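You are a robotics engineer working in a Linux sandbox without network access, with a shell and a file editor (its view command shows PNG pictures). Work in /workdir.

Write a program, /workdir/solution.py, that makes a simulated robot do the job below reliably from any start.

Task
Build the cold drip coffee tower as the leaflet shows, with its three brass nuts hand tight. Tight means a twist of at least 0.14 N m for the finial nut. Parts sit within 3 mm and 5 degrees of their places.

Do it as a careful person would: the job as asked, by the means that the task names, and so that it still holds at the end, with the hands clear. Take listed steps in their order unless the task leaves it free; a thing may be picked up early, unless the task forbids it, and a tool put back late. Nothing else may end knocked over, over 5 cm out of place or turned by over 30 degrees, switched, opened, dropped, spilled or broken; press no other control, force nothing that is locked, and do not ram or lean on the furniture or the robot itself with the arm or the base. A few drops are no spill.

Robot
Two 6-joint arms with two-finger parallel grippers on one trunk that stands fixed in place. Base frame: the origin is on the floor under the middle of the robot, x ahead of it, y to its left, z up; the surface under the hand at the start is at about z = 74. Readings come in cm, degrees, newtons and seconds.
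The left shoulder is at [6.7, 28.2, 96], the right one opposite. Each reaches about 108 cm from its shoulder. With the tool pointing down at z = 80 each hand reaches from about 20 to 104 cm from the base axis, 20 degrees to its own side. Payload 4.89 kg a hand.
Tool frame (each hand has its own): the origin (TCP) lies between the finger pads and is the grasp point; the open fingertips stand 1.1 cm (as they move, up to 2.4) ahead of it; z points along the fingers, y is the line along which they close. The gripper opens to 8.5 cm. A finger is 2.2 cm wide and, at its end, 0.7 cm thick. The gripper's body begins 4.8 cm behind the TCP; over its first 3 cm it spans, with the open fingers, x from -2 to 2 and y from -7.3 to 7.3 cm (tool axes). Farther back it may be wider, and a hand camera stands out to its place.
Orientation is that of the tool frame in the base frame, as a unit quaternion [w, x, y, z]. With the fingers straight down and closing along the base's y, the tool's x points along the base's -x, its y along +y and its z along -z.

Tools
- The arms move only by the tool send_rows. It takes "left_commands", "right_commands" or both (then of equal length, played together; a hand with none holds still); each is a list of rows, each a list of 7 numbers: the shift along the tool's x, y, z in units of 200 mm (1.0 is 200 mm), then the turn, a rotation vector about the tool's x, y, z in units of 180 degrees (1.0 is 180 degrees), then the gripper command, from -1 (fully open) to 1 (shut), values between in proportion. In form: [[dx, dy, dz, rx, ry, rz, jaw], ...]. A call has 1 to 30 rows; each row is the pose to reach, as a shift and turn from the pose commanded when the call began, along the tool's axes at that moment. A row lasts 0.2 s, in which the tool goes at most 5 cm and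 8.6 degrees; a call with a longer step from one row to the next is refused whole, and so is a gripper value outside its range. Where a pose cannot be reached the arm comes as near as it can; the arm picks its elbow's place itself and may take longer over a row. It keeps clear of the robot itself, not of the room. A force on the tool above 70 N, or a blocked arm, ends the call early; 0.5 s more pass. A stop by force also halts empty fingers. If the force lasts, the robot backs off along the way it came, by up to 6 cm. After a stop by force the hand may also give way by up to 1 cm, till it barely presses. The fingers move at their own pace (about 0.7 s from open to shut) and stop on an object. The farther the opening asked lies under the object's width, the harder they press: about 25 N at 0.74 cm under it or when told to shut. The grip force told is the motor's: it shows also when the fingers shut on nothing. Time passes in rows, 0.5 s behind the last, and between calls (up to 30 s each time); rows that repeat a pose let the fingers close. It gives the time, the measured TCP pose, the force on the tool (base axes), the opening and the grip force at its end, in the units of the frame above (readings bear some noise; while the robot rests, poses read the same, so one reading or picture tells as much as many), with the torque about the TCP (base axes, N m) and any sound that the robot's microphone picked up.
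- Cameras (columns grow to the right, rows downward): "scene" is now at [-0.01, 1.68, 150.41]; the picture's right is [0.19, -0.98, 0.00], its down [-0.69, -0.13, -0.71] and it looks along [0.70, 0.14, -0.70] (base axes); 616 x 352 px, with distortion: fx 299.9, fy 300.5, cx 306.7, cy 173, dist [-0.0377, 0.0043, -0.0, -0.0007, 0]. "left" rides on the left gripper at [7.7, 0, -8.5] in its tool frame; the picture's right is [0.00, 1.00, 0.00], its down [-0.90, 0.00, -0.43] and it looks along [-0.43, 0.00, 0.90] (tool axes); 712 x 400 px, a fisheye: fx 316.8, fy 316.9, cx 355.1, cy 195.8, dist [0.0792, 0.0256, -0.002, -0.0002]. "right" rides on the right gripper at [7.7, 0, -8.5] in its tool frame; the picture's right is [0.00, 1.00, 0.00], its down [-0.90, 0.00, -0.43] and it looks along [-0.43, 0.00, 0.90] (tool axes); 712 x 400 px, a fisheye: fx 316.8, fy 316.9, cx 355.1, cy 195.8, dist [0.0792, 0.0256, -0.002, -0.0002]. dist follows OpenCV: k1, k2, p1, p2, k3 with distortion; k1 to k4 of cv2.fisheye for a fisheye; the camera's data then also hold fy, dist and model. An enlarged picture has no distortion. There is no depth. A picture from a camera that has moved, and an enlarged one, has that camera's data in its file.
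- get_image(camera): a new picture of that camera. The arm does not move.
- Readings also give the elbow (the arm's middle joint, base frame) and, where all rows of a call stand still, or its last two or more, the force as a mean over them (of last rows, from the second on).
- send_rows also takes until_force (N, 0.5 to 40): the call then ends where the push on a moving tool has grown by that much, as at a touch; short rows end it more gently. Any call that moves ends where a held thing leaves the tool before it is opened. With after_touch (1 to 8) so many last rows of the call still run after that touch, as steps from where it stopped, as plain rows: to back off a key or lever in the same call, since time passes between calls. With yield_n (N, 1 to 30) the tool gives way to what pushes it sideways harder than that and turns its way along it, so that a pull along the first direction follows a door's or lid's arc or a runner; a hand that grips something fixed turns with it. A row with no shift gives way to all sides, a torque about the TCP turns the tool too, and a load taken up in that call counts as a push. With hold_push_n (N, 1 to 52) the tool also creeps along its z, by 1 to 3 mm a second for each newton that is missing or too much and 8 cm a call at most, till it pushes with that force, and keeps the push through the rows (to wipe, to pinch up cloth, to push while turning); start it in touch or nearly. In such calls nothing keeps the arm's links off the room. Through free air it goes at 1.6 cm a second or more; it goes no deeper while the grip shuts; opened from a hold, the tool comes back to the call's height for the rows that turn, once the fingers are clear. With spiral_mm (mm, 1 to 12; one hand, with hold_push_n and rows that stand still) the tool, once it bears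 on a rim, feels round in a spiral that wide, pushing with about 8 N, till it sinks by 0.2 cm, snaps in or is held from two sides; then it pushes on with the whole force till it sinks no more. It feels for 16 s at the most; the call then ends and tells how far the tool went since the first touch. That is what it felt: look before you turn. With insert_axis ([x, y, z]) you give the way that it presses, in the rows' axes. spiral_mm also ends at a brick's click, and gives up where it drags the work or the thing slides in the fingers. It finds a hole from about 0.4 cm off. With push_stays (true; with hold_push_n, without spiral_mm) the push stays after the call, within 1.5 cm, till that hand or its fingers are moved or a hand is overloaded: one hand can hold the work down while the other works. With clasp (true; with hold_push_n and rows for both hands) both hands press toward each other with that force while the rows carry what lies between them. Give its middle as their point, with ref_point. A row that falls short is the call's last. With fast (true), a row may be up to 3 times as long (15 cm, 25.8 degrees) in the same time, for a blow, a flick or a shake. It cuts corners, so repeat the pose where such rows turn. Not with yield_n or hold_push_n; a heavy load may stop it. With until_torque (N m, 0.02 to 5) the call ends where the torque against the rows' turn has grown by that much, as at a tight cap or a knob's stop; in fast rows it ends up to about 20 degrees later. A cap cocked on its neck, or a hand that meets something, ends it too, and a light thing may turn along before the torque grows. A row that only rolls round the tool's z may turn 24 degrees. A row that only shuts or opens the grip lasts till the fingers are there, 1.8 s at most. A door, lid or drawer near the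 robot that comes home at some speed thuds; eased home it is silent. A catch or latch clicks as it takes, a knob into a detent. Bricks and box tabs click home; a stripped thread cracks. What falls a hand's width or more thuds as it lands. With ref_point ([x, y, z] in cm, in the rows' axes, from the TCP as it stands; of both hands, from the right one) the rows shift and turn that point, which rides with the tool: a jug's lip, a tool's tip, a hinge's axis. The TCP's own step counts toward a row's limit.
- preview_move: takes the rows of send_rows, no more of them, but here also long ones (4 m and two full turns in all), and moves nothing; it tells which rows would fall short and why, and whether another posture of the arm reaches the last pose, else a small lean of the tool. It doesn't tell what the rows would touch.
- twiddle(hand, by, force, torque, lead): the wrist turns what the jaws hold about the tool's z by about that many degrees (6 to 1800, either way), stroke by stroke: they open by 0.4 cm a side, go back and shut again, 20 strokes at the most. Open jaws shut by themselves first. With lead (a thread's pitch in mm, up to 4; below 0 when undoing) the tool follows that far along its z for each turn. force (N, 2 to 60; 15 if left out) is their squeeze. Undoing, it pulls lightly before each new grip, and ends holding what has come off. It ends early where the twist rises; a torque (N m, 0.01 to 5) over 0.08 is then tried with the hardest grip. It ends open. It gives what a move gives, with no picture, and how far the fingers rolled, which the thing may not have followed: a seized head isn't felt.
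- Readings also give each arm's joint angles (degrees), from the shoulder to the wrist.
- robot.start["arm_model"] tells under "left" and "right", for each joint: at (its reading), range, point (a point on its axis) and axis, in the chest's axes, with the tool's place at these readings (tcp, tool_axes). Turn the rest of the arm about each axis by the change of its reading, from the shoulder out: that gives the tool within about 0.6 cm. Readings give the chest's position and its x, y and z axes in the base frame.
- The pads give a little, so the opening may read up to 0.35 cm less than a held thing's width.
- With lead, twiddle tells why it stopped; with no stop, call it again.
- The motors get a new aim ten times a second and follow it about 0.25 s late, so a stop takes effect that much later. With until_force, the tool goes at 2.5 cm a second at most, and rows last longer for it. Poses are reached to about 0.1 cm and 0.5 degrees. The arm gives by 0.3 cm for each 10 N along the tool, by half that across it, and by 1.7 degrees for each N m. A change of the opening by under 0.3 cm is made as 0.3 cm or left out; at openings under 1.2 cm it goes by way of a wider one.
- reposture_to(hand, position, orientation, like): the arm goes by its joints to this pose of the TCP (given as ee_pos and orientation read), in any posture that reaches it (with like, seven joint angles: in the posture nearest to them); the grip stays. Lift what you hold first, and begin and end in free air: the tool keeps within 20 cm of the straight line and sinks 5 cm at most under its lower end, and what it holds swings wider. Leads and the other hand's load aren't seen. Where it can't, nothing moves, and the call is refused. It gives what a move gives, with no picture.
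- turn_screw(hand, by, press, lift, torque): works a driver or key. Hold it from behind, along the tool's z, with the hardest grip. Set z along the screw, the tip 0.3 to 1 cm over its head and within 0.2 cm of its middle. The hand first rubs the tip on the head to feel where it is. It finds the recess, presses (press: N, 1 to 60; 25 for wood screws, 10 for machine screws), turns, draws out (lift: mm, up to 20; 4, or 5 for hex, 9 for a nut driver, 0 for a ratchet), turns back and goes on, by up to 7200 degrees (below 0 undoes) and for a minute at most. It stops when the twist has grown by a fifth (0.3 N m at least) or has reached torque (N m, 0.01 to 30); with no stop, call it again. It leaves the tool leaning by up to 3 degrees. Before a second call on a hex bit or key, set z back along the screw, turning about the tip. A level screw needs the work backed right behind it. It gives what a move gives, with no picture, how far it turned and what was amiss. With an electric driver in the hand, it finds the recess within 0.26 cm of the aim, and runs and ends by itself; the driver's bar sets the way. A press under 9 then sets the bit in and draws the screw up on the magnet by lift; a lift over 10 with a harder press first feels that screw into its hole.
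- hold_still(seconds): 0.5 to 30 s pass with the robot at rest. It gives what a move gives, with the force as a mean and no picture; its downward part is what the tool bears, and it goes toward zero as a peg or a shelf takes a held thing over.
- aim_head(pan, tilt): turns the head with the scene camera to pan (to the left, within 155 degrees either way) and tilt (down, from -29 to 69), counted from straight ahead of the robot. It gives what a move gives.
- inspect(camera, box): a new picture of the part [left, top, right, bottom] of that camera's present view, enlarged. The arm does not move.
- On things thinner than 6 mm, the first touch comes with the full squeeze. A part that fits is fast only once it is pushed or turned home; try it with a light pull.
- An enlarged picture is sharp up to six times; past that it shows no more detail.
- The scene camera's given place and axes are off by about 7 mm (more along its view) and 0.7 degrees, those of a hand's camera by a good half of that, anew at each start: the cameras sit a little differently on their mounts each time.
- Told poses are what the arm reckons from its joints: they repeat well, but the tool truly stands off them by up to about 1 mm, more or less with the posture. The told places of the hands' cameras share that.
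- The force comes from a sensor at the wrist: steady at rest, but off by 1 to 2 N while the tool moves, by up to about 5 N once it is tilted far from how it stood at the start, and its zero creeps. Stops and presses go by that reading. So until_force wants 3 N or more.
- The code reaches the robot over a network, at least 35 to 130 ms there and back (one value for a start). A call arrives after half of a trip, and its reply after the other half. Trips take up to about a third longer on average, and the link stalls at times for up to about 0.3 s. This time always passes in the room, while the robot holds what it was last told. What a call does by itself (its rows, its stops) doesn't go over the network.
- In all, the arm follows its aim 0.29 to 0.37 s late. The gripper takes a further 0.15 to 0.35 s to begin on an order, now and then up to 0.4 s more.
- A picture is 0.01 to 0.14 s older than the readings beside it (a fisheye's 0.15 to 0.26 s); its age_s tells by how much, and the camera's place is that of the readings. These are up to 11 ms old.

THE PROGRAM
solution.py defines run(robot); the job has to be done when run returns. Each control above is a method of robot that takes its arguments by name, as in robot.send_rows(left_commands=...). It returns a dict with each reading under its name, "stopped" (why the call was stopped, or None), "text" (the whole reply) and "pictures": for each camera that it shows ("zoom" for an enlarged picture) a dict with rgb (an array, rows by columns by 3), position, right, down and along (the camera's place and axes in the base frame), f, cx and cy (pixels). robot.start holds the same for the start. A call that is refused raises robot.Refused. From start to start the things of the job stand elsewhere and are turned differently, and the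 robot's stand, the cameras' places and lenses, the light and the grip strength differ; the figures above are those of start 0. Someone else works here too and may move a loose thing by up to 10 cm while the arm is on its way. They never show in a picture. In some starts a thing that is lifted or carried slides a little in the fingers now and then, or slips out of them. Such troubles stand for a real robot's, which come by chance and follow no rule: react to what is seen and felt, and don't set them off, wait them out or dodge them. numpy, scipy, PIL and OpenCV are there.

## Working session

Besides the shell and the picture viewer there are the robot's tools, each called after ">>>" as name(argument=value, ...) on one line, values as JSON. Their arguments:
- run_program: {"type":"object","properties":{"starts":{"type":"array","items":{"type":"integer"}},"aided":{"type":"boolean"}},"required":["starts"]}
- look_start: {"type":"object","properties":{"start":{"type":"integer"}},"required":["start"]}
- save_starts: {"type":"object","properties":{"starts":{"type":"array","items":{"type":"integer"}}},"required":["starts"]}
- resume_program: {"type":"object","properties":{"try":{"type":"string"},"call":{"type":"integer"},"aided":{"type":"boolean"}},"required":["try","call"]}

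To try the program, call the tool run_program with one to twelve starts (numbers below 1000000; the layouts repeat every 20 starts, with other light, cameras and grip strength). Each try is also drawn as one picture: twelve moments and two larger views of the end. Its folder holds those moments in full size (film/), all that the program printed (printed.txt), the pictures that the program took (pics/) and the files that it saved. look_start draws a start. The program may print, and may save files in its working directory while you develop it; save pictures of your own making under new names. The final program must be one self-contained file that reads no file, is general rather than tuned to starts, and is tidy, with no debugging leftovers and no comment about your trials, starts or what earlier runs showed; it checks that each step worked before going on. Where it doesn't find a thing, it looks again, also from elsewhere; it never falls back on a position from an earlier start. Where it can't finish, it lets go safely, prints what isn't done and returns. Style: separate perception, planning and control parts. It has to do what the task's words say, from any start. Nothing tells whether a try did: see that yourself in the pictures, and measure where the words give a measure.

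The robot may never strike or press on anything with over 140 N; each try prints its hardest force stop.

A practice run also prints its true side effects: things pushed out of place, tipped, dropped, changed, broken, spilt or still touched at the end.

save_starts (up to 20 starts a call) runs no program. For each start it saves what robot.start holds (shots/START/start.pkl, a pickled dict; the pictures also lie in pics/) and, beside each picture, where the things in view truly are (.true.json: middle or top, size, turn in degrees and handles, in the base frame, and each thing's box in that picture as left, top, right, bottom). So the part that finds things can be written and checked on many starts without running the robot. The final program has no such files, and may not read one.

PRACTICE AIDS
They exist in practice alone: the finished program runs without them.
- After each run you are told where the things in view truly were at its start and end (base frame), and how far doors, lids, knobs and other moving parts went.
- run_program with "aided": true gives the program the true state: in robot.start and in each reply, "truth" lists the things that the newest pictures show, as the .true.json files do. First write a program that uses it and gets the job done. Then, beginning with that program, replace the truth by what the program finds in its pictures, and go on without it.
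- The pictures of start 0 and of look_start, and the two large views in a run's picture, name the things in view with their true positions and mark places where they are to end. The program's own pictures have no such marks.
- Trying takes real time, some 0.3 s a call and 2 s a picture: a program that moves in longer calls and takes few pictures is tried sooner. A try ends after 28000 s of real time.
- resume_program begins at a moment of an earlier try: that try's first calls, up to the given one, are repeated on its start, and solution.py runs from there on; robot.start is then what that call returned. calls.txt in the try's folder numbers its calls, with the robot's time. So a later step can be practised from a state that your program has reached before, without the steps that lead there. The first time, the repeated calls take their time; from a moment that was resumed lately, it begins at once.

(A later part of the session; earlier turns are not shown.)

```bash
cd /workdir; cat dev/src/00_head.py dev/src/10_models.py dev/src/15_solids.py dev/src/20_camera.py
```

```text
"""Builds the cold drip coffee tower in the order of its leaflet.

Parts of this file: geometry, part models, perception, planning, control, the job.
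Lengths are in cm, angles in degrees, and a pose is a 4 x 4 matrix in the base frame.
"""
import copy
import itertools
import math
from collections import Counter
from dataclasses import dataclass, replace
from functools import cached_property

import cv2
import numpy as np
from scipy.integrate import cumulative_trapezoid
from scipy.optimize import linear_sum_assignment
from scipy.spatial.transform import Rotation

# ======================================================================================
# Geometry
# ======================================================================================

HANDS = ("left", "right")
TABLE_Z = 74.0
UP = np.array([0.0, 0.0, 1.0])


def shift(x=0.0, y=0.0, z=0.0):
    pose = np.eye(4)
    pose[:3, 3] = x, y, z
    return pose


def turn(x=0.0, y=0.0, z=0.0):
    """The pose that turns by this rotation vector."""
    pose = np.eye(4)
    pose[:3, :3] = cv2.Rodrigues(np.radians([x, y, z]))[0]
    return pose


def turns(axis, degrees):
    """A stack of poses that turn about one axis (0, 1 or 2)."""
    angles = np.radians(degrees)
    poses = np.zeros(np.shape(angles) + (4, 4)) + np.eye(4)
    i, j = (axis + 1) % 3, (axis + 2) % 3
    poses[..., i, i] = poses[..., j, j] = np.cos(angles)
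    poses[..., j, i], poses[..., i, j] = np.sin(angles), -np.sin(angles)
    return poses


def shifts(axis, lengths):
    """A stack of poses that shift along one axis."""
    poses = np.zeros(np.shape(lengths) + (4, 4)) + np.eye(4)
    poses[..., axis, 3] = lengths
    return poses


def combined(*stacks):
    """Every product of one pose from each stack."""
    poses = np.eye(4)[None]
    for stack in stacks:
        poses = (poses[:, None] @ stack).reshape(-1, 4, 4)
    return poses


def step(values):
    """The pose made of three shifts and a rotation vector."""
    return shift(*values[:3]) @ turn(*values[3:])


def step_values(pose):
    return np.r_[pose[:3, 3], Rotation.from_matrix(pose[:3, :3]).as_rotvec(degrees=True)]


def between(a, b, share):
    return a @ step(share * step_values(inverse(a) @ b))


def inverse(pose):
    return np.linalg.inv(pose)


def carry(pose, points):
    """Points of a frame, given in the frame that holds its pose (or its stack of poses)."""
    return points @ np.swapaxes(pose[..., :3, :3], -1, -2) + pose[..., None, :3, 3]


def place_of(pose):
    return pose[..., :3, 3]


def yaw_of(pose):
    return math.degrees(math.atan2(pose[1, 0], pose[0, 0]))


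def tilt_of(pose):
    return math.degrees(math.acos(np.clip(pose[2, 2], -1, 1)))


def angle_between(a, b):
    return float(np.linalg.norm(step_values(inverse(a) @ b)[3:]))


def level(pose):
    """The upright pose at the same place and yaw."""
    return shift(*place_of(pose)) @ turn(z=yaw_of(pose))


def apart(a, b):
    """The level distance between two poses."""
    return float(np.linalg.norm(a[:2, 3] - b[:2, 3]))


def unit(vectors):
    return vectors / np.maximum(np.linalg.norm(vectors, axis=-1, keepdims=True), 1e-9)


def thinned(rows, count):
    return rows[np.linspace(0, len(rows) - 1, min(count, len(rows))).astype(int)]


def lattice(*axes):
    """Every row of one value from each axis."""
    return np.stack(np.meshgrid(*axes, indexing="ij"), -1).reshape(-1, len(axes))


def from_to(first, last):
    return np.linspace(first, last, abs(last - first) + 1).round().astype(int)


def either_way(reach, pace):
    return np.arange(-round(reach / pace), round(reach / pace) + 1) * pace


def pointing_down(yaw=0.0, pitch=0.0):
    """Tool turn: fingers down, leaning by pitch toward the heading yaw, camera behind them."""
    return turn(z=yaw) @ turn(y=180 - pitch)


class Mishap(Exception):
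    """The job can't go on."""


class Setback(Exception):
    """A step didn't go as planned, but may be planned anew once the thing concerned is found."""

    def __init__(self, what, thing=None):
        super().__init__(what)
        self.thing = thing


# ======================================================================================
# Part models
# ======================================================================================

TABLE, BLACK, WALNUT, BEECH, BRASS, AMBER, GLASS, STEEL, CHINA = range(9)


class Shape:
    """What a camera can see of a solid: points on its edges and faces, and its triangles.

    An edge row holds a point, the edge's direction, the normals of its two faces and
    whether it is sharp. A face row holds a point, its normal, its material and its area.
    """

    def __init__(self, edges=(), faces=(), triangles=()):
        self.edges = np.array(edges, float).reshape(-1, 13)
        self.faces = np.array(faces, float).reshape(-1, 8)
        self.triangles = np.array(triangles, float).reshape(-1, 3, 3)

    def __add__(self, other):
        return Shape(np.r_[self.edges, other.edges], np.r_[self.faces, other.faces],
                     np.r_[self.triangles, other.triangles])

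    def at(self, pose):
        edges, faces, rot = self.edges.copy(), self.faces.copy(), pose[:3, :3]
        edges[:, :12] = (edges[:, :12].reshape(-1, 3) @ rot.T).reshape(-1, 12)
        faces[:, :6] = (faces[:, :6].reshape(-1, 3) @ rot.T).reshape(-1, 6)
        edges[:, :3] += place_of(pose)
        faces[:, :3] += place_of(pose)
        return Shape(edges, faces, carry(pose, self.triangles))


def spread(a, b, spacing):
    count = max(1, round(np.linalg.norm(b - a) / spacing))
    return [a + (b - a) * (k + 0.5) / count for k in range(count)]


def edge_rows(a, b, first, second, sharp=True, spacing=0.3):
    return [np.r_[point, unit(b - a), first, second, sharp] for point in spread(a, b, spacing)]


def swept(rings, material, smooth):
    """The skin over a stack of closed rings of corners, listed from the underside on."""
    edges, faces, triangles, see_through = [], [], [], material in (GLASS, AMBER)
    lower, upper = rings[:-1], rings[1:]
    lower_next, upper_next = np.roll(lower, -1, 1), np.roll(upper, -1, 1)
    normals = unit(np.cross(upper_next - lower, upper - lower_next))
    for i, j in np.ndindex(normals.shape[:2]):
        a, b, c, d, normal = lower[i, j], lower_next[i, j], upper_next[i, j], upper[i, j], normals[i, j]
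        if i and j % max(1, round(0.2 / max(np.linalg.norm(b - a), 0.02))) == 0:
            before = -normal if see_through else normals[i - 1, j]
            edges += edge_rows(a, b, before, normal, before @ normal < 0.95)
        if abs(normal[2]) < 0.95:
            edges += edge_rows(a, d, normals[i, j - 1], normal, not smooth)
        if not see_through:
            triangles += [(a, b, c), (a, c, d)]
        if not smooth or j % 2:
            lines = spread(np.r_[a, b], np.r_[d, c], 1.0)
            for line in lines:
                points = spread(line[:3], line[3:], 0.8)
                area = np.linalg.norm(line[3:] - line[:3]) * np.linalg.norm(d - a) * (1 + smooth)
                faces += [np.r_[p, normal, material, area / len(lines) / len(points)] for p in points]
    return Shape(edges, faces, triangles)


def ring(radius, z, count=40):
    angles = np.linspace(0, 2 * np.pi, count, endpoint=False)
    return np.c_[radius * np.cos(angles), radius * np.sin(angles), np.full(count, z)]


def lathe(profile, material):
    """A round body from its outline of (radius, height) corners."""
    return swept(np.array([ring(radius, z) for radius, z in profile]), material, True)


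def block(width, depth, profile, material):
    """A square-cornered body from its outline of (inset, height) corners, closed at both ends."""
    signs = np.array([[1, -1], [1, 1], [-1, 1], [-1, -1]])
    halves = [(0, 0, profile[0][1])] + [(width / 2 - e, depth / 2 - e, z) for e, z in profile]
    halves.append((0, 0, profile[-1][1]))
    rings = [np.c_[signs * (x, y), np.full(4, z)] for x, y, z in halves]
    return swept(np.array(rings), material, False)


def slab(width, depth, low, high, material):
    return block(width, depth, [(0, low), (0, high)], material)


def drawn(corners, normals):
    """A closed line on a surface: the rim of a hole, a groove, the edge of a mesh."""
    return Shape([row for a, b, normal in zip(corners, np.roll(corners, -1, 0), normals)
                  for row in edge_rows(a, b, normal, normal)])


def circle(radius, z, on_top=True):
    return drawn(ring(radius, z), [UP] * 40 if on_top else ring(1, 0))


def rectangle(x0, y0, x1, y1, z=0.0):
    return drawn(np.array([(x0, y0, z), (x1, y0, z), (x1, y1, z), (x0, y1, z)]), [UP] * 4)


def tenon(low, high, material):
    return block(1.0, 1.0, [(0, low), (0, high - 0.25), (0.11, high)], material)


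def total(shapes):
    return sum(shapes, Shape())


# The foot and the shelves have their origin on the tower's axis; the columns stand round it.
POSTS = [shift(0, 6.25), shift(-5.41, -3.125), shift(5.41, -3.125)]
FOOT_MIDDLE, SHELF_MIDDLE = shift(y=0.98), shift(y=1.55)
RACK_SEATS = [("long column" if y > 0 else "studded column", shift(x, y, 1.0))
              for y in (3.0, -3.0) for x in (-5.2, 0.0, 5.2)]


def foot_shape():
    arc = [(0.19 * (1 - math.sin(a)), 0.19 * (1 - math.cos(a))) for a in np.radians(np.arange(0, 91, 15))]
    outline = [(inset, 0.42 + rise) for inset, rise in arc] + [(inset, 2 - rise) for inset, rise in arc[::-1]]
    corners = np.array([(7.96, -7.26, 1.94), (7.96, 7.26, 1.94), (-7.96, 7.26, 1.94), (-7.96, -7.26, 1.94)])
    plate = (block(16, 14.6, outline, BLACK) + drawn(corners, ring(1, 0, 4) - 0.1 * UP)).at(FOOT_MIDDLE)
    rim = lathe([(4.19, 2), (4.18, 2), (4.18, 2.42), (4.1, 2.5), (3.94, 2.3), (3.94, 2), (3.93, 2)], BRASS)
    return plate + rim + total(tenon(2, 3.5, BRASS).at(post) for post in POSTS)


def shelf_shape():
    shape = slab(14.4, 13, 0, 1.2, WALNUT).at(SHELF_MIDDLE)
    shape.faces = shape.faces[np.hypot(shape.faces[:, 0], shape.faces[:, 1]) > 2.3]
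    return shape + circle(2.07, 1.2) + total(rectangle(-0.59, -0.59, 0.59, 0.59, 1.2).at(post) for post in POSTS)


SHAPES = {
    "foot": foot_shape(),
    "shelf": shelf_shape(),
    "long column": slab(2, 2, 0, 11.8, WALNUT) + tenon(11.8, 14.5, WALNUT),
    "studded column": (slab(2, 2, 0, 10, WALNUT) + tenon(10, 11.2, BRASS)
                       + lathe([(0.3, 11.2), (0.3, 12.3), (0.22, 12.4), (0, 12.4)], BRASS)),
    "carafe": (lathe([(0, 0), (3.8, 0.05), (3.8, 3), (2.38, 5.95)], GLASS)
               + lathe([(2.38, 7.3), (2.38, 7.95), (2.05, 7.95), (2.05, 7.3)], GLASS)
               + lathe([(2.38, 5.95), (2.6, 5.95), (2.6, 7.3), (2.38, 7.3), (2.38, 5.95)], BEECH)),
    "funnel": lathe([(0, 0), (1.85, 0), (1.97, 0.12), (1.97, 0.9), (2.7, 0.9), (2.7, 2), (2.4, 2),
                     (0.5, 0.9), (0.5, 0)], CHINA),
    "filter holder": lathe([(0, 0), (1.82, 0), (1.97, 0.15), (1.97, 1.5), (3, 1.55), (3, 3.08), (2.77, 3.1),
                            (2.65, 2.98), (2.65, 1.9), (0.4, 1.9), (0.3, 1.4)], BLACK) + circle(3.01, 1.9, False),
    "filter disc": lathe([(0, 0), (2.47, 0), (2.57, 0.1), (2.57, 0.3), (2.47, 0.4), (0.6, 0.4), (0.6, 2.1),
                          (0.5, 2.2), (0, 2.2)], STEEL) + circle(2.2, 0.4),
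    "barrel": lathe([(2.3, 0), (2.6, 0), (2.6, 5.78), (2.3, 5.78), (2.3, 0), (2.6, 0)], AMBER),
    "spreader": lathe([(0, 0), (2.1, 0), (2.2, 0.1), (2.2, 0.7), (2.7, 0.75), (2.7, 1.68), (2.48, 1.7),
                       (2.4, 1.62), (2.4, 1), (0.5, 1), (0.4, 0.6)], STEEL) + circle(2.71, 1, False),
    "nut": (lathe([(0, 0), (1.08, 0.02), (1.08, 1.4), (1.06, 1.7), (1, 1.9), (0.695, 2.38), (0, 2.6)], BRASS)
            + circle(1.095, 1.4, False)),
    "valve": lathe([(0, 0), (1.82, 0), (1.97, 0.15), (1.97, 1.4), (2.5, 1.45), (2.5, 1.78), (2.25, 1.8),
                    (2.25, 3.38), (2, 3.4), (1.89, 3.3), (1.89, 1.8), (0.3, 1.8), (0.2, 1.4)], BRASS),
    "water glass": lathe([(0, 0), (1.78, 0), (1.78, 1.8), (2.95, 2.95), (2.95, 9), (2.64, 9), (2.64, 2.95)], GLASS),
    "lid": (lathe([(0, 0), (2.4, 0), (2.52, 0.12), (2.52, 0.8), (2.85, 0.8), (2.95, 0.9), (2.95, 1.3),
                   (2.85, 1.4), (0, 1.4)], WALNUT) + lathe([(0.8, 1.4), (0.8, 2.6), (0.6, 2.8), (0, 2.8)], BRASS)),
}
SHAPES["rack"] = slab(15.6, 11, 0, 1, BEECH)
SHAPES["full rack"] = SHAPES["rack"] + total(SHAPES[kind].at(seat) for kind, seat in RACK_SEATS)


CAMERA_PLACE = np.array([7.7, 0.0, -8.5])
WIDE_OPEN = 8.5


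def finger_reach(opening):
    """How far the fingertips stand ahead of the TCP."""
    return float(np.interp(opening, [2.0, 3.4, 5.3, 6.5, 8.5], [2.45, 2.4, 2.1, 1.9, 1.1]))


def finger_spheres(opening):
    """Spheres (x, y, z, radius) that fill the finger on the tool's +y side and its links."""
    pad, tip = opening / 2, finger_reach(opening)
    end = [(x, pad + 0.38, tip - 0.38, 0.38) for x in (-0.72, 0, 0.72)]
    shaft = [(x, pad + 0.7, tip - back, 0.72) for x in (-0.5, 0.5) for back in (1.2, 1.9, 2.6, 3.3)]
    links = np.linspace((0, pad + 1.6, tip - 5.2, 1.6), (0, 5.2, -7.8, 2.0), 4)
    return np.array(end + shaft + list(links))


def hand_spheres(opening):
    """Spheres that fill the gripper, its camera and its mount, in the tool's frame."""
    finger = finger_spheres(opening)
    body = [(0, -2, -6.8, 2.1), (0, 2, -6.8, 2.1), (-3.6, 0, -10, 2.2), (5, 0, -11, 1.8), (8.1, 0, -9.8, 2.2),
            (0, 0, -12.5, 4.3), (0, 0, -16.5, 4.3), (0, 0, -20.5, 4.5)]
    return np.r_[finger, finger * (1, -1, 1, 1), body]


def box(width, depth, low, high, at=np.eye(4), bore=-99.0):
    """A solid: its frame, its half sizes, its corner radius, its heights and the radius of its bore."""
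    return at, (width / 2, depth / 2, 0.0, low, high, bore)


def drum(radius, low, high, bore=-99.0):
    return np.eye(4), (0.0, 0.0, radius, low, high, bore)


SOLIDS = {
    "full rack": [box(15.6, 11, 0, 1)],
    "rack": [box(15.6, 11, 0, 1)] + [box(0.9, 0.9, 0, 1.5, seat) for _, seat in RACK_SEATS],
    "foot": [box(16, 14.6, 0, 2, FOOT_MIDDLE), drum(4.2, 2, 2.5)] + [box(1, 1, 2, 3.5, post) for post in POSTS],
    "shelf": [box(14.4, 13, 0, 1.2, SHELF_MIDDLE, bore=2.07)],
    "long column": [box(2, 2, 0, 11.8), box(1, 1, 11.8, 14.5)],
    "studded column": [box(2, 2, 0, 10), box(1, 1, 10, 11.2), drum(0.3, 11.2, 12.4)],
    "carafe": [drum(3.8, 0, 3.8), drum(3.3, 3.8, 5), drum(2.6, 5, 8)],
    "funnel": [drum(2.7, 0, 2)],
    "filter holder": [drum(3, 0, 1.9), drum(3, 1.9, 3.1, bore=2.65)],
    "filter disc": [drum(2.57, 0, 0.4), drum(0.6, 0.4, 2.2)],
    "barrel": [drum(2.6, 0, 5.8)],
    "spreader": [drum(2.7, 0, 1.7)],
    "nut": [drum(1.1, 0, 2.6)],
    "valve": [drum(2.5, 0, 1.8), drum(2.25, 1.8, 3.4)],
    "water glass": [drum(2.95, 0, 9)],
    "lid": [drum(2.95, 0, 1.4), drum(0.8, 1.4, 2.8)],
}
COLUMNS = ("long column", "studded column")
ANGULAR = ("foot", "shelf", "rack", "full rack", *COLUMNS)
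FLAT_TOPS = {"foot": 2.0, "shelf": 1.2, "rack": 1.0}
LYING_RADIUS = {"long column": 1.0, "studded column": 1.0, "nut": 1.08, "barrel": 2.6, "water glass": 2.95,
< truncated lines 371-406 >
...else height_of(self.kind) / 2
        return shift(*(self.middle - rise * UP))

    @property
    def shows_its_yaw(self):
        return self.lying or self.kind in ANGULAR

    def nudged(self, xs, ys, yaws):
        """Its poses once it is shifted on the level and turned about its middle."""
        middle = shift(*self.middle)
        return shifts(0, xs) @ shifts(1, ys) @ middle @ turns(2, yaws) @ inverse(middle) @ self.pose

    def gaps(self, points, level=False):
        """How far points lie outside the thing, or outside its footprint if level."""
        if level and self.lying:
            return self.gaps(points * (1, 1, 0) + self.middle * UP)
        gaps = np.full(points.shape[:-1], np.inf)
        local = carry(inverse(self.pose), points)
        for at, (half_x, half_y, radius, low, high, bore) in SOLIDS[self.kind]:
            x, y, z = np.moveaxis(carry(inverse(at), local), -1, 0)
            x, y = np.abs(x) - half_x, np.abs(y) - half_y
            side = np.hypot(np.maximum(x, 0), np.maximum(y, 0)) + np.minimum(np.maximum(x, y), 0) - radius
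            if not level:
                side = np.maximum(side, bore - np.hypot(local[..., 0], local[..., 1]))
                end = np.maximum(low - z, z - high)
                side = np.hypot(np.maximum(side, 0), np.maximum(end, 0)) + np.minimum(np.maximum(side, end), 0)
            gaps = np.minimum(gaps, side)
        return gaps

    def outline(self, count=60):
        """Points spread over the thing's edges."""
        return carry(self.pose, thinned(SHAPES[self.kind].edges, count)[:, :3])


# ======================================================================================
# Perception
# ======================================================================================

# A tone is log green, log red over green and log blue over green, each less that of the table.
# Each material has its mean tone, and its spreads in lightness, in saturation and in hue.
TONES = {
    TABLE: ((-0.04, 0.003, -0.002), (0.18, 0.03, 0.02)),
    BLACK: ((-1.3, 0.0, 0.035), (0.7, 0.06, 0.05)),
    WALNUT: ((-1.0, 0.22, -0.13), (0.7, 0.17, 0.05)),
    BEECH: ((-0.45, 0.21, -0.3), (0.4, 0.17, 0.05)),
    BRASS: ((-0.5, 0.25, -0.85), (0.9, 0.5, 0.1)),
    AMBER: ((-0.72, 0.3, -0.27), (0.28, 0.2, 0.05)),
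    GLASS: ((-0.27, -0.055, -0.015), (0.22, 0.036, 0.03)),
    STEEL: ((-0.25, 0.01, -0.012), (0.4, 0.04, 0.025)),
    CHINA: ((0.05, 0.012, -0.018), (0.12, 0.02, 0.015)),
}
NO_SCREENS = np.zeros((0, 3, 3))


def hidden(points, eye, triangles):
    """Which of the points lie behind a triangle, seen from the eye."""
    corners = np.swapaxes(triangles - eye, 1, 2)
    corners = corners[np.abs(np.linalg.det(corners)) > 1e-5]
    if not len(corners) or not len(points):
        return np.zeros(len(points), bool)
    solve = np.linalg.inv(corners).astype(np.float32)
    rays = (points - eye).astype(np.float32)
    a, b, c = (rays @ solve[:, k].T for k in range(3))
    reach = np.linalg.norm(rays, axis=1, keepdims=True)
    return ((a >= 0) & (b >= 0) & (c >= 0) & (a + b + c > reach / (reach - 0.07))).any(1)


def seen_edges(shape, eye, screens=NO_SCREENS):
    """The edge rows that show from the eye: outlines and sharp edges that nothing covers."""
    edges = shape.edges
    view = eye - edges[:, :3]
    first, second = (edges[:, 6:9] * view).sum(1) > 0, (edges[:, 9:12] * view).sum(1) > 0
    edges = edges[(first != second) | (first & (edges[:, 12] > 0))]
    return edges[~hidden(edges[:, :3], eye, np.r_[shape.triangles, screens])]


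def seen_faces(shape, eye, count):
    """So many face rows that show from the eye, spread evenly over the picture of the shape."""
    faces = shape.faces
    areas = faces[:, 7] * np.maximum((faces[:, 3:6] * unit(eye - faces[:, :3])).sum(1), 0)
    areas[areas > 0] *= ~hidden(faces[areas > 0, :3], eye, shape.triangles)
    areas *= np.where(faces[:, 6] == BRASS, 3, 1)
    return faces[np.searchsorted(np.cumsum(areas), (np.arange(count) + 0.5) / count * areas.sum())]


def sample(image, pixels):
    return cv2.remap(image, pixels.astype(np.float32), None, cv2.INTER_LINEAR)


def camera_pose(picture):
    pose = shift(*picture["position"])
    pose[:3, :3] = np.column_stack([picture[axis] for axis in ("right", "down", "along")])
    return pose


class View:
    """An enlarged picture from a hand camera, with the tool's pose when it was taken."""

    def __init__(self, picture, tool, opening, mount=np.eye(4)):
        rgb = np.asarray(picture["rgb"], np.float32)
        self.size = rgb.shape[1::-1]
        self.smooth = cv2.GaussianBlur(rgb, (0, 0), 1.1)
        self.focal, self.centre = picture["f"], np.array([picture["cx"], picture["cy"]], float)
        self.told, self.tool = camera_pose(picture), tool
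        self.remount(mount)
        self.clear = self.past_fingers(opening)

    def reduced(self, factor):
        """The same view with so many times fewer pixels a side."""
        small = copy.copy(self)
        small.__dict__ = {key: value for key, value in vars(self).items() if key not in ("tones", "likeness", "ridges")}
        small.smaller, small.size = {}, tuple(round(side / factor) for side in self.size)
        scale = small.size[0] / self.size[0]
        small.smooth = cv2.GaussianBlur(cv2.resize(self.smooth, small.size, interpolation=cv2.INTER_AREA), (0, 0), 0.8)
        small.clear = cv2.resize(self.clear, small.size, interpolation=cv2.INTER_AREA)
        small.focal, small.centre = self.focal * scale, (self.centre + 0.5) * scale - 0.5
        small.tones = cv2.resize(self.tones, small.size, interpolation=cv2.INTER_AREA)
        return small

    def scale_at(self, point):
        """Pixels for each cm at a point."""
        return self.focal / np.linalg.norm(point - self.eye)

    def at_scale(self, scale, point):
        factor = round(2 * self.scale_at(point) / scale) / 2
        if factor > 1 and factor not in self.smaller:
            self.smaller[factor] = self.reduced(factor)
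        return self.smaller.get(factor, self)

    def remount(self, mount):
        """Allows for the camera sitting off its told place by this pose, in the tool's frame."""
        self.pose = self.tool @ mount @ inverse(self.tool) @ self.told
        self.eye = place_of(self.pose)
        self.smaller = {}

    def pixels(self, points):
        local = (points - self.eye) @ self.pose[:3, :3]
        return local[..., :2] / np.maximum(local[..., 2:], 1e-3) * self.focal + self.centre

    def past_fingers(self, opening):
        """A map that is 1 where the fingers leave the picture free."""
        clear = np.zeros(self.size[::-1], np.uint8)
        clear[3:-3, 3:-3] = 1
        pad, tip = opening / 2, finger_reach(opening)
        for side in (-1, 1):
            corners = [(x, side * y, z) for x in (-1.25, 1.25) for y, z in (
                (pad - 0.08, tip + 0.1), (pad + 1.3, tip + 0.1), (pad - 0.08, -3), (pad + 3.3, -3))]
            outline = self.pixels(carry(self.tool, np.array(corners))).astype(np.int32)
            cv2.fillConvexPoly(clear, cv2.convexHull(outline), 0)
        return clear.astype(np.float32)

    def shows(self, points):
        return sample(self.clear, self.pixels(points)[None])[0] > 0.5 if len(points) else np.zeros(0, bool)

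    @cached_property
    def tones(self):
        logs = np.log(self.smooth + 4)
        tones = np.dstack([logs[..., 1], logs[..., 0] - logs[..., 1], logs[..., 2] - logs[..., 1]])
        small = cv2.resize(tones, None, fx=1 / 8, fy=1 / 8, interpolation=cv2.INTER_AREA)
        table = np.median(small[small[..., 0] >= np.percentile(small[..., 0], 75)], axis=0)
        for _ in range(2):
            plain = ((small - table)[..., 0] > -0.35) & (np.abs(small - table)[..., 1:].max(-1) < 0.05)
            sums = cv2.GaussianBlur(np.dstack([small * plain[..., None], plain]), (0, 0), 7)
            table = (sums[..., :3] + 0.01 * table) / (sums[..., 3:] + 0.01)
        return tones - cv2.resize(table, self.size)

    @cached_property
    def likeness(self):
        """For each material, a map from 0 to 1 of how much each pixel looks like it."""
        maps = {}
        for material, (mean, spreads) in TONES.items():
            a, b = unit(np.array(mean[1:]))
            axes = np.array([[1, 0, 0], [0, a, b], [0, -b, a]]) / np.array(spreads)[:, None]
            misses = cv2.transform(self.tones, np.c_[axes, -axes @ mean])
            maps[material] = self.clear / (1 + cv2.transform(misses * misses, np.ones((1, 3))) ** 2)
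        return maps

    @cached_property
    def ridges(self):
        """A map of the edges, each as the cosine and sine of twice its normal's angle."""
        logs = np.log(self.smooth + 20)
        dx, dy = cv2.Sobel(logs, -1, 1, 0, scale=1 / 8), cv2.Sobel(logs, -1, 0, 1, scale=1 / 8)
        double = np.dstack([(dx * dx - dy * dy).mean(2), (2 * dx * dy).mean(2)])
        strength = np.sqrt(np.linalg.norm(double, axis=2, keepdims=True))
        around = cv2.GaussianBlur(strength, (0, 0), 2.5)[..., None]
        crest = np.clip(1.6 * (strength - 0.7 * around) / (around + 0.009), 0, 1)
        ridges = double / (strength ** 2 + 1e-9) * crest * self.clear[..., None]
        return 1.3 * cv2.GaussianBlur(ridges, (0, 0), 1.0)

    def traced(self, points, poses):
        """The pixels of a shape's points at each of a stack of poses."""
        cameras = (inverse(self.pose) @ poses)[:, :3].astype(np.float32)
        local = cameras.reshape(-1, 4) @ np.c_[points, np.ones(len(points))].T.astype(np.float32)
        x, y, z = np.moveaxis(local.reshape(len(poses), 3, -1), 1, 0)
        scale = np.float32(self.focal) / np.maximum(z, 1e-3)
        return np.stack([x * scale + float(self.centre[0]), y * scale + float(self.centre[1])], -1)

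    def colour_match(self, faces, poses):
        """How well the faces' materials fit the picture at each pose, and the share of them in view."""
        pixels = self.traced(faces[:, :3], poses)
        fit = sum(sample(self.likeness[material], pixels[:, faces[:, 6] == material]).sum(1)
                  for material in np.unique(faces[:, 6])) / len(faces)
        in_view = sample(self.clear, pixels).mean(1)
        return fit / np.maximum(in_view, 0.5), in_view

    def edge_match(self, edges, poses):
        """How well the edges fit the picture at each pose."""
        pixels = self.traced(edges[:, :3], poses)
        dx, dy = np.moveaxis(self.traced(edges[:, :3] + 0.05 * edges[:, 3:6], poses) - pixels, -1, 0)
        ridge = sample(self.ridges, pixels)
        along = (ridge[..., 0] * (dy * dy - dx * dx) - ridge[..., 1] * 2 * dx * dy) / (dx * dx + dy * dy + 1e-9)
        return np.maximum(along.mean(1), 0) / np.maximum(sample(self.clear, pixels).mean(1), 0.5)

    def match(self, edges, faces, poses):
        """How well edges and faces together fit the picture at each pose, and the share in view."""
        colour, in_view = self.colour_match(faces, poses)
        return self.edge_match(edges, poses) * (0.15 + colour), in_view

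    def normals(self, points, directions):
        along = unit(self.pixels(points + 0.01 * directions) - self.pixels(points))
        return np.c_[-along[:, 1], along[:, 0]]

    def nearest_edges(self, pixels, normals, window):
        """For each pixel, the way along its normal to the likeliest edge, or NaN if none shows."""
        offsets = np.arange(-window - 2, window + 3)
        along = np.c_[normals[:, 1], -normals[:, 0]]
        lines = []
        for side in (-2.0, 0.0, 2.0):
            grid = (pixels + side * along)[:, None] + offsets[:, None] * normals[:, None]
            lines.append(cv2.remap(self.smooth, grid.astype(np.float32), None, cv2.INTER_LINEAR,
                                   borderMode=cv2.BORDER_REPLICATE))
        profile = sum(lines) / 3
        slope = np.linalg.norm(profile[:, 2:] - profile[:, :-2], axis=2) / 2
        sideways = np.linalg.norm(lines[2] - lines[0], axis=2)[:, 2:-2] / 4
        before, here, after = slope[:, :-2], slope[:, 1:-1], slope[:, 2:]
        peaks = (here >= before) & (here > after) & (here > 1.2) & (here > 1.8 * sideways)
        merit = peaks * here / (here + 4) * np.exp(-0.5 * (offsets[2:-2] / (0.6 * window)) ** 2)
        rows, best = np.arange(len(pixels)), merit.argmax(1)
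        a, b, c = before[rows, best], here[rows, best], after[rows, best]
        found = offsets[2:-2][best] + 0.5 * (a - c) / np.minimum(a - 2 * b + c, -1e-6)
        return np.where(merit[rows, best] > 0, found, np.nan)


def adjust(scene, spreads, windows, values=None, doubt=0.01):
    """Finds the values for which the edges of shapes lie on the edges in pictures.

    scene(values) lists (view, shape, pose, screens). The spreads tell how far each value is
    expected from zero, and the doubt how far a whole picture may mislead. The windows are the
    search widths of the rounds. Returns the values and the share of the edges that were found.
    """
    spreads = np.array(spreads, float)
    values, share = np.zeros(len(spreads)) if values is None else np.array(values, float), 0.0
    for window in windows:
        matches, worths, shown = [], [], 0
        for view, shape, pose, screens in scene(values):
            back, scale = inverse(pose), view.scale_at(place_of(pose))
            edges = seen_edges(shape, carry(back, view.eye[None])[0], carry(back, screens))
            edges = edges[view.shows(carry(pose, edges[:, :3]))]
            points = carry(pose, edges[:, :3])
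            pixels, normals = view.pixels(points), view.normals(points, edges[:, 3:6] @ pose[:3, :3].T)
            offsets = view.nearest_edges(pixels, normals, max(2, round(window * scale))) if len(edges) else np.zeros(0)
            good = ~np.isnan(offsets)
            matches.append((edges[good, :3], normals[good], (pixels * normals).sum(1)[good] + offsets[good], scale))
            worths.append(np.full(good.sum(), 1 / max(len(edges), 40)))
            shown += len(edges)

        def misses(trial):
            pairs = zip(scene(trial), matches)
            return np.concatenate([((view.pixels(carry(pose, points)) * normals).sum(1) - aims) / scale
                                   for (view, _, pose, _), (points, normals, aims, scale) in pairs])

        miss = misses(values)
        if len(miss) < 8:
            return values, 0.0
        slopes = np.column_stack([(misses(values + 1e-3 * row) - miss) / 1e-3 for row in np.eye(len(values))])
        change = np.zeros(len(values))
        for _ in range(6):
            rest = miss + slopes @ change
            width = max(0.02, 1.2 * np.median(np.abs(rest)))
            weights = np.concatenate(worths) / doubt ** 2 / (1 + (rest / width) ** 2)
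            normal = slopes.T @ (slopes * weights[:, None]) + np.diag(spreads ** -2)
            change = -np.linalg.solve(normal, slopes.T @ (weights * miss) + values / spreads ** 2)
        values = values + change
        share = (np.abs(miss + slopes @ change) < 0.04).sum() / max(shown, 40)
    return values, share
```

```bash
cd /workdir; sed -n 30,80p dev/src/15_solids.py; cat dev/src/30_find.py dev/src/35_measure.py
```

```text
COLUMNS = ("long column", "studded column")
ANGULAR = ("foot", "shelf", "rack", "full rack", *COLUMNS)
FLAT_TOPS = {"foot": 2.0, "shelf": 1.2, "rack": 1.0}
LYING_RADIUS = {"long column": 1.0, "studded column": 1.0, "nut": 1.08, "barrel": 2.6, "water glass": 2.95,
                "carafe": 3.8, "valve": 2.35}


def height_of(kind):
    return max(size[4] for _, size in SOLIDS[kind])


def radius_of(kind):
    return max(math.hypot(size[0], size[1]) + size[2] + apart(at, np.eye(4)) for at, size in SOLIDS[kind])


def on_its_side(kind):
    """The pose of a part that has fallen over, with its middle above the origin."""
    return shift(-height_of(kind) / 2, 0, LYING_RADIUS[kind]) @ turn(y=90)


@dataclass(eq=False)
class Thing:
    kind: str
    pose: np.ndarray
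    score: float = 1.0
    built_in: bool = False
    tight: bool = False

    @property
    def middle(self):
        return place_of(self.pose @ shift(z=height_of(self.kind) / 2))

    @property
    def lying(self):
        return tilt_of(self.pose) > 45

    @property
    def footing(self):
        """The upright pose under its middle, on whatever bears it."""
        rise = LYING_RADIUS[self.kind] if self.lying else height_of(self.kind) / 2
        return shift(*(self.middle - rise * UP))

    @property
    def shows_its_yaw(self):
        return self.lying or self.kind in ANGULAR

    def nudged(self, xs, ys, yaws):
        """Its poses once it is shifted on the level and turned about its middle."""
        middle = shift(*self.middle)
        return shifts(0, xs) @ shifts(1, ys) @ middle @ turns(2, yaws) @ inverse(middle) @ self.pose



LARGE_STOCK = ("foot", "full rack", "shelf", "shelf")
SMALL_STOCK = ("carafe", "funnel", "filter holder", "filter disc", "barrel", "spreader", "nut", "nut", "nut",
               "valve", "water glass", "lid")
REST_HEIGHT = 1.4
WORK_AREA = (np.array([52.0, -62.0]), np.array([124.0, 84.0]))
LEAST_SCORE = 0.13


def pose_grid(xs, ys, z=0.0):
    return (shifts(0, xs)[:, None] @ shifts(1, ys)) @ shift(z=z)


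def in_batches(function, poses, size=4000):
    return np.concatenate([function(poses[k:k + size]) for k in range(0, len(poses), size)])


def summits(scores, width, least):
    """Where a map is highest within so many cells."""
    return (scores >= cv2.dilate(scores, np.ones((width, width)))) & (scores > least)


def alike(poses, pose):
    near = np.linalg.norm(place_of(poses) - place_of(pose), axis=-1) < 1.8
    return near & ((poses[..., :3, :3] * pose[:3, :3]).sum((-2, -1)) > 2.8)


def usual_rest(kind):
    """How a kind of thing stands over the table: a shelf lies on a rest."""
    return shift(z=REST_HEIGHT - 0.3 if kind == "shelf" else 0)


def rests_of(kind):
    """Every way in which a kind of thing may have come to rest on a flat top."""
    if kind == "shelf":
        return [usual_rest(kind), shift(z=0.2)]
    return [usual_rest(kind)] + ([on_its_side(kind)] if kind in LYING_RADIUS else [])


def guesses(view, kind, rest, area):
    """The likeliest poses of a kind of thing that rests so in an area of the table, by one picture."""
    shape, overhead = SHAPES[kind], carry(inverse(rest), (45 + rest[2, 3]) * UP[None])[0]
    turned, large = Thing(kind, rest).shows_its_yaw, kind in LARGE_STOCK
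    edges, faces = thinned(seen_edges(shape, overhead), 90 if turned else 48), seen_faces(shape, overhead, 20)
    grid = pose_grid(*(np.arange(low, high, 0.6 if large else 0.3) for low, high in zip(*area)), TABLE_Z)
    view = view.at_scale(5 if large else 10, np.r_[view.eye[:2], TABLE_Z])
    worth = sample(view.clear, view.pixels(place_of(grid) + rest[2, 3] * UP)) > 0.5
    if turned and worth.any():
        colour, yaws = np.zeros(worth.shape, np.float32), np.arange(0, 360, 15 if kind in COLUMNS else 45)
        colours = in_batches(lambda poses: view.colour_match(faces, poses)[0],
                             combined(grid[worth], turns(2, yaws)) @ rest)
        colour[worth] = colours.reshape(-1, len(yaws)).max(1)
        worth &= cv2.dilate(summits(colour, 13, 0.25).astype(np.uint8), np.ones((11, 11))) > 0
    if not worth.any():
        return []
    notch = 360 if not turned else 5 if large else 3 if kind in COLUMNS else 10
    poses = combined(grid[worth], turns(2, np.arange(0, 360, notch))) @ rest
    scores = in_batches(lambda poses: view.match(edges, faces, poses)[0], poses)
    found = []
    while len(found) < (10 if turned else 6) and scores.max() > 0.07:
        best = poses[scores.argmax()]
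        found.append(Thing(kind, best, scores.max()))
        scores[alike(poses, best)] = 0
    return found


def rating(view, kind, poses):
    """How well a kind of thing fits a picture at each of some near poses, and the share in view."""
    eye = carry(inverse(poses[len(poses) // 2]), view.eye[None])[0]
    return view.match(thinned(seen_edges(SHAPES[kind], eye), 160), seen_faces(SHAPES[kind], eye, 40), poses)


def in_sight(view, thing, screens):
    """Whether a picture shows enough of a thing."""
    points = carry(thing.pose, thinned(SHAPES[thing.kind].faces, 20)[:, :3])
    return (view.shows(points) & ~hidden(points, view.eye, screens)).mean() > 0.4


def weighed(views, guess, slack):
    """The best pose near a guess by pictures that show it, each allowed to be off by the slack."""
    offsets, width = either_way(1, 0.14), 2 * round(slack / 0.14) + 1
    poses = guess.nudged(*lattice(offsets, offsets, either_way(4 * guess.shows_its_yaw, 2)).T)
    scores, weights = np.zeros(len(poses)), 0.1
    for view in views:
        score, in_view = rating(view.at_scale(10, guess.middle), guess.kind, poses)
        slackened = cv2.dilate(score.reshape(len(offsets), len(offsets), -1), np.ones((width, width)))
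        scores += in_view.mean() ** 2 * (0.8 * slackened.ravel() + 0.2 * score)
        weights += in_view.mean() ** 2
    return Thing(guess.kind, poses[scores.argmax()], scores.max() / weights)


def may_lean(thing):
    """Whether a thing may lie half on something: a shelf on its rest, or a column that has fallen over."""
    return thing.lying and thing.kind in COLUMNS or thing.kind == "shelf" and not thing.built_in


def leaning(views, thing):
    """A thing with its height and tilt fitted too."""
    views = [view for view in views if view.shows(thing.outline()).mean() > 0.5]
    if thing.score < 0.15 or not views:
        return thing
    middle = shift(*thing.middle)

    def moved(values):
        return middle @ step(values) @ inverse(middle) @ thing.pose

    values, _ = adjust(lambda values: [(view, SHAPES[thing.kind], moved(values), NO_SCREENS) for view in views],
                       [0.6, 0.6, 0.8, 6, 6, 3], (0.9, 0.7, 0.5, 0.35, 0.25))
    scores = [rating(view.at_scale(10, thing.middle), thing.kind, moved(values)[None])[0][0] for view in views]
    return Thing(thing.kind, moved(values), float(np.mean(scores)))


def sightings(views, kind, rest, area=WORK_AREA, slack=0.14, known=()):
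    """Every place in an area where a kind of thing may rest in this way, among the known things."""
    kept, found, screens = [], [], screens_of(known)
    for guess in best_first(guess for view in views for guess in guesses(view, kind, rest, area)):
        if len(kept) < 16 and not any(alike(guess.pose, other.pose) for other in kept) and has_room(guess, known):
            kept.append(guess)
    for guess in kept:
        some = [view for view in views if in_sight(view, guess, screens)]
        found.append(leaning(some, weighed(some, guess, 0.5)) if may_lean(guess) else weighed(some, guess, slack))
    return best_first(thing for thing in found if thing.score > LEAST_SCORE)


def screens_of(things):
    """The triangles with which things hide what is behind them."""
    return np.concatenate([NO_SCREENS] + [carry(thing.pose, SHAPES[thing.kind].triangles) for thing in things])


def has_room(thing, known):
    """Whether a thing would be borne by something, and be clear of the known things."""
    under, points = place_of(thing.footing)[None], np.r_[thing.outline(), [thing.middle]]
    borne = under[0, 2] < TABLE_Z + 1.7 or any(other.gaps(under)[0] < 0.5 for other in known)
    return borne and all(min(other.gaps(points).min(), thing.gaps(other.middle[None])[0]) > -0.6 for other in known)


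def best_first(things):
    return sorted(things, key=lambda thing: -thing.score)


def overlap(first, second):
    """Whether two things would have to stand in one another."""
    return min(first.gaps(second.outline(), level=True).min(), second.gaps(first.outline(), level=True).min(),
               first.gaps(second.middle[None], level=True)[0]) < -0.8


def large_things(views, slack=0.14):
    """The foot, the rack and the shelves, as far as the pictures show them."""
    found = []
    for kind in dict.fromkeys(LARGE_STOCK):
        for thing in sightings(views, kind, usual_rest(kind), slack=slack):
            wanted = sum(other.kind == kind for other in found) < LARGE_STOCK.count(kind)
            if wanted and not any(overlap(thing, other) for other in found):
                found.append(thing)
    return found


def small_things(views, known):
    """Shares out the likely places among the round parts, clear of the known things."""
    places, kinds = [], SMALL_STOCK
    for thing in best_first(thing for kind in set(kinds) for thing in sightings(views, kind, usual_rest(kind))):
        if not any(overlap(thing, other) for other in known):
            place = next((place for place in places if overlap(next(iter(place.values())), thing)), None)
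            if place is None:
                places.append({thing.kind: thing})
            else:
                place.setdefault(thing.kind, thing)
    scores = np.array([[place[kind].score if kind in place else 0 for place in places] for kind in kinds])
    return [places[j][kinds[i]] for i, j in zip(*linear_sum_assignment(-scores)) if scores[i, j]]


def strayed(views, kind, known, area):
    """Where in an area a thing that was moved or has fallen may be, on the table or on a flat top; best first."""
    floors = [(0.0, area)]
    for other in known:
        corners = other.outline()[:, :2]
        low, high = np.maximum(corners.min(0), area[0]), np.minimum(corners.max(0), area[1])
        if other.kind in FLAT_TOPS and (low < high).all():
            floors.append((other.pose[2, 3] + FLAT_TOPS[other.kind] - TABLE_Z, (low, high)))
    return best_first(thing for height, floor in floors for rest in rests_of(kind)
                      for thing in sightings(views, kind, shift(z=height) @ rest, floor, known=known))


def parts_of(thing):
    """The rack and the columns of a full rack; any other thing is its own only part."""
    if thing.kind != "full rack":
        return [thing]
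    return [Thing("rack", thing.pose)] + [Thing(kind, thing.pose @ seat) for kind, seat in RACK_SEATS]


class TableMap:
    """Where the table top is, and where low clutter such as the shelves' rests lies on it."""

    CELL = 0.4

    def __init__(self, views, things):
        self.points = place_of(pose_grid(*(np.arange(a, b, self.CELL) for a, b in zip(*WORK_AREA)), TABLE_Z))
        plain, wooden, other = sum(self.votes(view, things) for view in views)
        bare = cv2.morphologyEx((plain > wooden + other).astype(np.uint8), cv2.MORPH_OPEN, np.ones((5, 5)))
        _, labels, stats, _ = cv2.connectedComponentsWithStats(bare)
        wide = np.isin(labels, 1 + np.flatnonzero(stats[1:, cv2.CC_STAT_AREA] > 1500))
        self.top = cv2.fillConvexPoly(np.zeros_like(bare), cv2.convexHull(cv2.findNonZero(wide.astype(np.uint8))), 1)
        self.inside = self.distances(self.top == 0)
        self.clutter = cv2.morphologyEx(((wooden > plain) & (self.inside > 0.8)).astype(np.uint8),
                                        cv2.MORPH_OPEN, np.ones((2, 2))) > 0
        self.from_clutter = self.distances(self.clutter)

    def votes(self, view, things):
        open_view = view.clear.copy()
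        for thing in things:
            hull = cv2.convexHull(view.pixels(thing.outline(300)).astype(np.int32))
            cv2.fillConvexPoly(open_view, hull, 0)
            cv2.polylines(open_view, [hull], True, 0, round(view.scale_at(place_of(thing.pose))))
        pixels = view.pixels(self.points)
        light, red, blue = np.moveaxis(sample(view.tones, pixels), -1, 0)
        plain, wooden = (light > -0.7) & (np.abs(red) < 0.07) & (np.abs(blue) < 0.1), red - blue > 0.25
        return np.array([plain, wooden, ~plain & ~wooden]) * (sample(open_view, pixels) > 0.5).astype(int)

    def distances(self, cells):
        return np.minimum(cv2.distanceTransform((~cells).astype(np.uint8), cv2.DIST_L2, 5), 999) * self.CELL

    def add_clutter(self, thing):
        """Counts the place of a shelf as taken by the rest that it hid."""
        self.clutter |= thing.gaps(self.points, level=True) < -0.5
        self.from_clutter = self.distances(self.clutter)

    def read(self, values, points):
        cells = np.rint((points[..., :2] - WORK_AREA[0]) / self.CELL).astype(int)
        return values[np.clip(cells[..., 0], 0, len(values) - 1), np.clip(cells[..., 1], 0, values.shape[1] - 1)]


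def edge_scores(view, kind, likely, poses, scale, screens=NO_SCREENS):
    """How well a kind of thing's edges fit a picture at some poses near a likely one."""
    back = inverse(likely)
    edges = seen_edges(SHAPES[kind], carry(back, view.eye[None])[0], carry(back, screens))
    edges = thinned(edges[view.shows(carry(likely, edges[:, :3]))], 240)
    if len(edges) < 10:
        return np.zeros(len(poses))
    small = view.at_scale(scale, place_of(likely))
    return in_batches(lambda some: small.edge_match(edges, some), poses)


def best_nudge(view, thing, screens, reach, pace, yaws):
    """The thing, shifted on the level and turned to where its edges fit best."""
    x, y, yaw = lattice(either_way(reach, pace), either_way(reach, pace), yaws if thing.shows_its_yaw else [0]).T
    poses = thing.nudged(x, y, yaw)
    scores = edge_scores(view, thing.kind, thing.pose, poses, 1.5 / pace, screens)
    scores *= 1 - 0.15 * (x * x + y * y) / reach ** 2
    return replace(thing, pose=poses[scores.argmax()], score=scores.max())


def standing(view, thing, within, screens):
    """Where a thing that is expected within so many cm of its pose really stands."""
    seen, loose = thing, may_lean(thing)
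    if within > 0.3:
        seen = best_nudge(view, seen, screens, within, 0.12, either_way(7.5, 1.5))
    seen = best_nudge(view, seen, screens, 0.25, 0.05, either_way(1.5, 0.5))
    middle = shift(*seen.middle)

    def moved(values):
        return middle @ step(values) @ inverse(middle) @ seen.pose

    spreads = [0.2, 0.2, *((0.2, 2, 2) if loose else (0.003, 0.003, 0.003)), 2 if thing.shows_its_yaw else 0.01]
    values, share = adjust(lambda values: [(view, SHAPES[thing.kind], moved(values), screens)],
                           spreads, (0.2, 0.12) * loose + (0.08, 0.05))
    return Thing(thing.kind, moved(values), share)


def is_seated(thing, seat):
    """Whether a thing was seen level on its seat, as far as a picture can tell."""
    return apart(thing.pose, seat) < 0.6 and abs(thing.pose - seat)[2, 3] < 0.35 and tilt_of(thing.pose) < 2


def tumbled(view, thing, screens):
    """How a small part that may have fallen any way up really rests near its pose."""
    rests = [np.eye(4), *turns(2, np.arange(0, 360, 15)) @ on_its_side(thing.kind)]
    rough = [best_nudge(view, Thing(thing.kind, thing.footing @ rest), screens, 1.2, 0.08, [0]) for rest in rests]
    return best_first(standing(view, guess, 0.35, screens) for guess in best_first(rough)[:4])[0]


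def in_the_fingers(view, kind, grip):
    """How a part really sits in the fingers; grip is its expected pose in the tool's frame.

    It may sit a little aside or turned, it may have slid down, and a shelf may hang askew.
    """
    pads = view.tool @ shift(z=1.2)
    hold = inverse(pads) @ view.tool @ grip
    x, y, tilt, sunk = lattice(either_way(0.25, 0.05), either_way(0.15, 0.05), either_way(4, 1),
                               np.arange(-0.1, 2.0, 0.05)).T
    poses = shifts(2, -sunk) @ pads @ shifts(0, x) @ shifts(1, y) @ turns(1, tilt) @ hold
    odds = 1.5 * (x * x + y * y) + 0.012 * tilt ** 2 + 0.08 * np.minimum(sunk / 0.2, 1) ** 2
    scores = edge_scores(view, kind, view.tool @ grip, poses, 30) * np.exp(-odds)

    def refined(best, spreads, windows):
        slid = sunk[best] * (sunk[best] > 0.12)

        def moved(values):
            return shift(z=values[6] - slid) @ pads @ step(values[:6]) @ hold

        values, share = adjust(lambda values: [(view, SHAPES[kind], moved(values), NO_SCREENS)], spreads, windows,
                               [x[best], y[best], 0, 0, tilt[best], 0, slid - sunk[best]])
        return Thing(kind, moved(values), share)

    snug, loose = [0.08, 0.08, 0.01, 0.2, 0.8, 0.4, 0.05], [0.3, 0.1, 0.01, 2, 5, 2, 0.3]
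    in_place = np.argmax(scores * (sunk < 0.12))
    others = [refined(scores.argmax(), snug, (0.08, 0.05))]
    if kind == "shelf":
        others += [refined(best, loose, (0.7, 0.5, 0.3, 0.2, 0.12, 0.08, 0.05)) for best in (in_place, scores.argmax())]
    plain, other = refined(in_place, snug, (0.08, 0.05)), best_first(others)[0]
    return other if other.score > plain.score + 0.06 else plain


def camera_mount(views, foot, windows):
    """How a hand's camera sits off its told place, from its views of the foot; and the foot."""
    def mount(values):
        return shift(*CAMERA_PLACE) @ step(values[:6]) @ shift(*-CAMERA_PLACE)

    def scene(values):
        for view in views:
            view.remount(mount(values))
        return [(view, SHAPES["foot"], foot.pose @ step(values[6:]), NO_SCREENS) for view in views]

    values, share = adjust(scene, [0.4, 0.4, 0.4, 0.5, 0.5, 0.5, 1, 1, 0.03, 0.03, 0.03, 3], windows)
    return mount(values), Thing("foot", foot.pose @ step(values[6:]), share)
```

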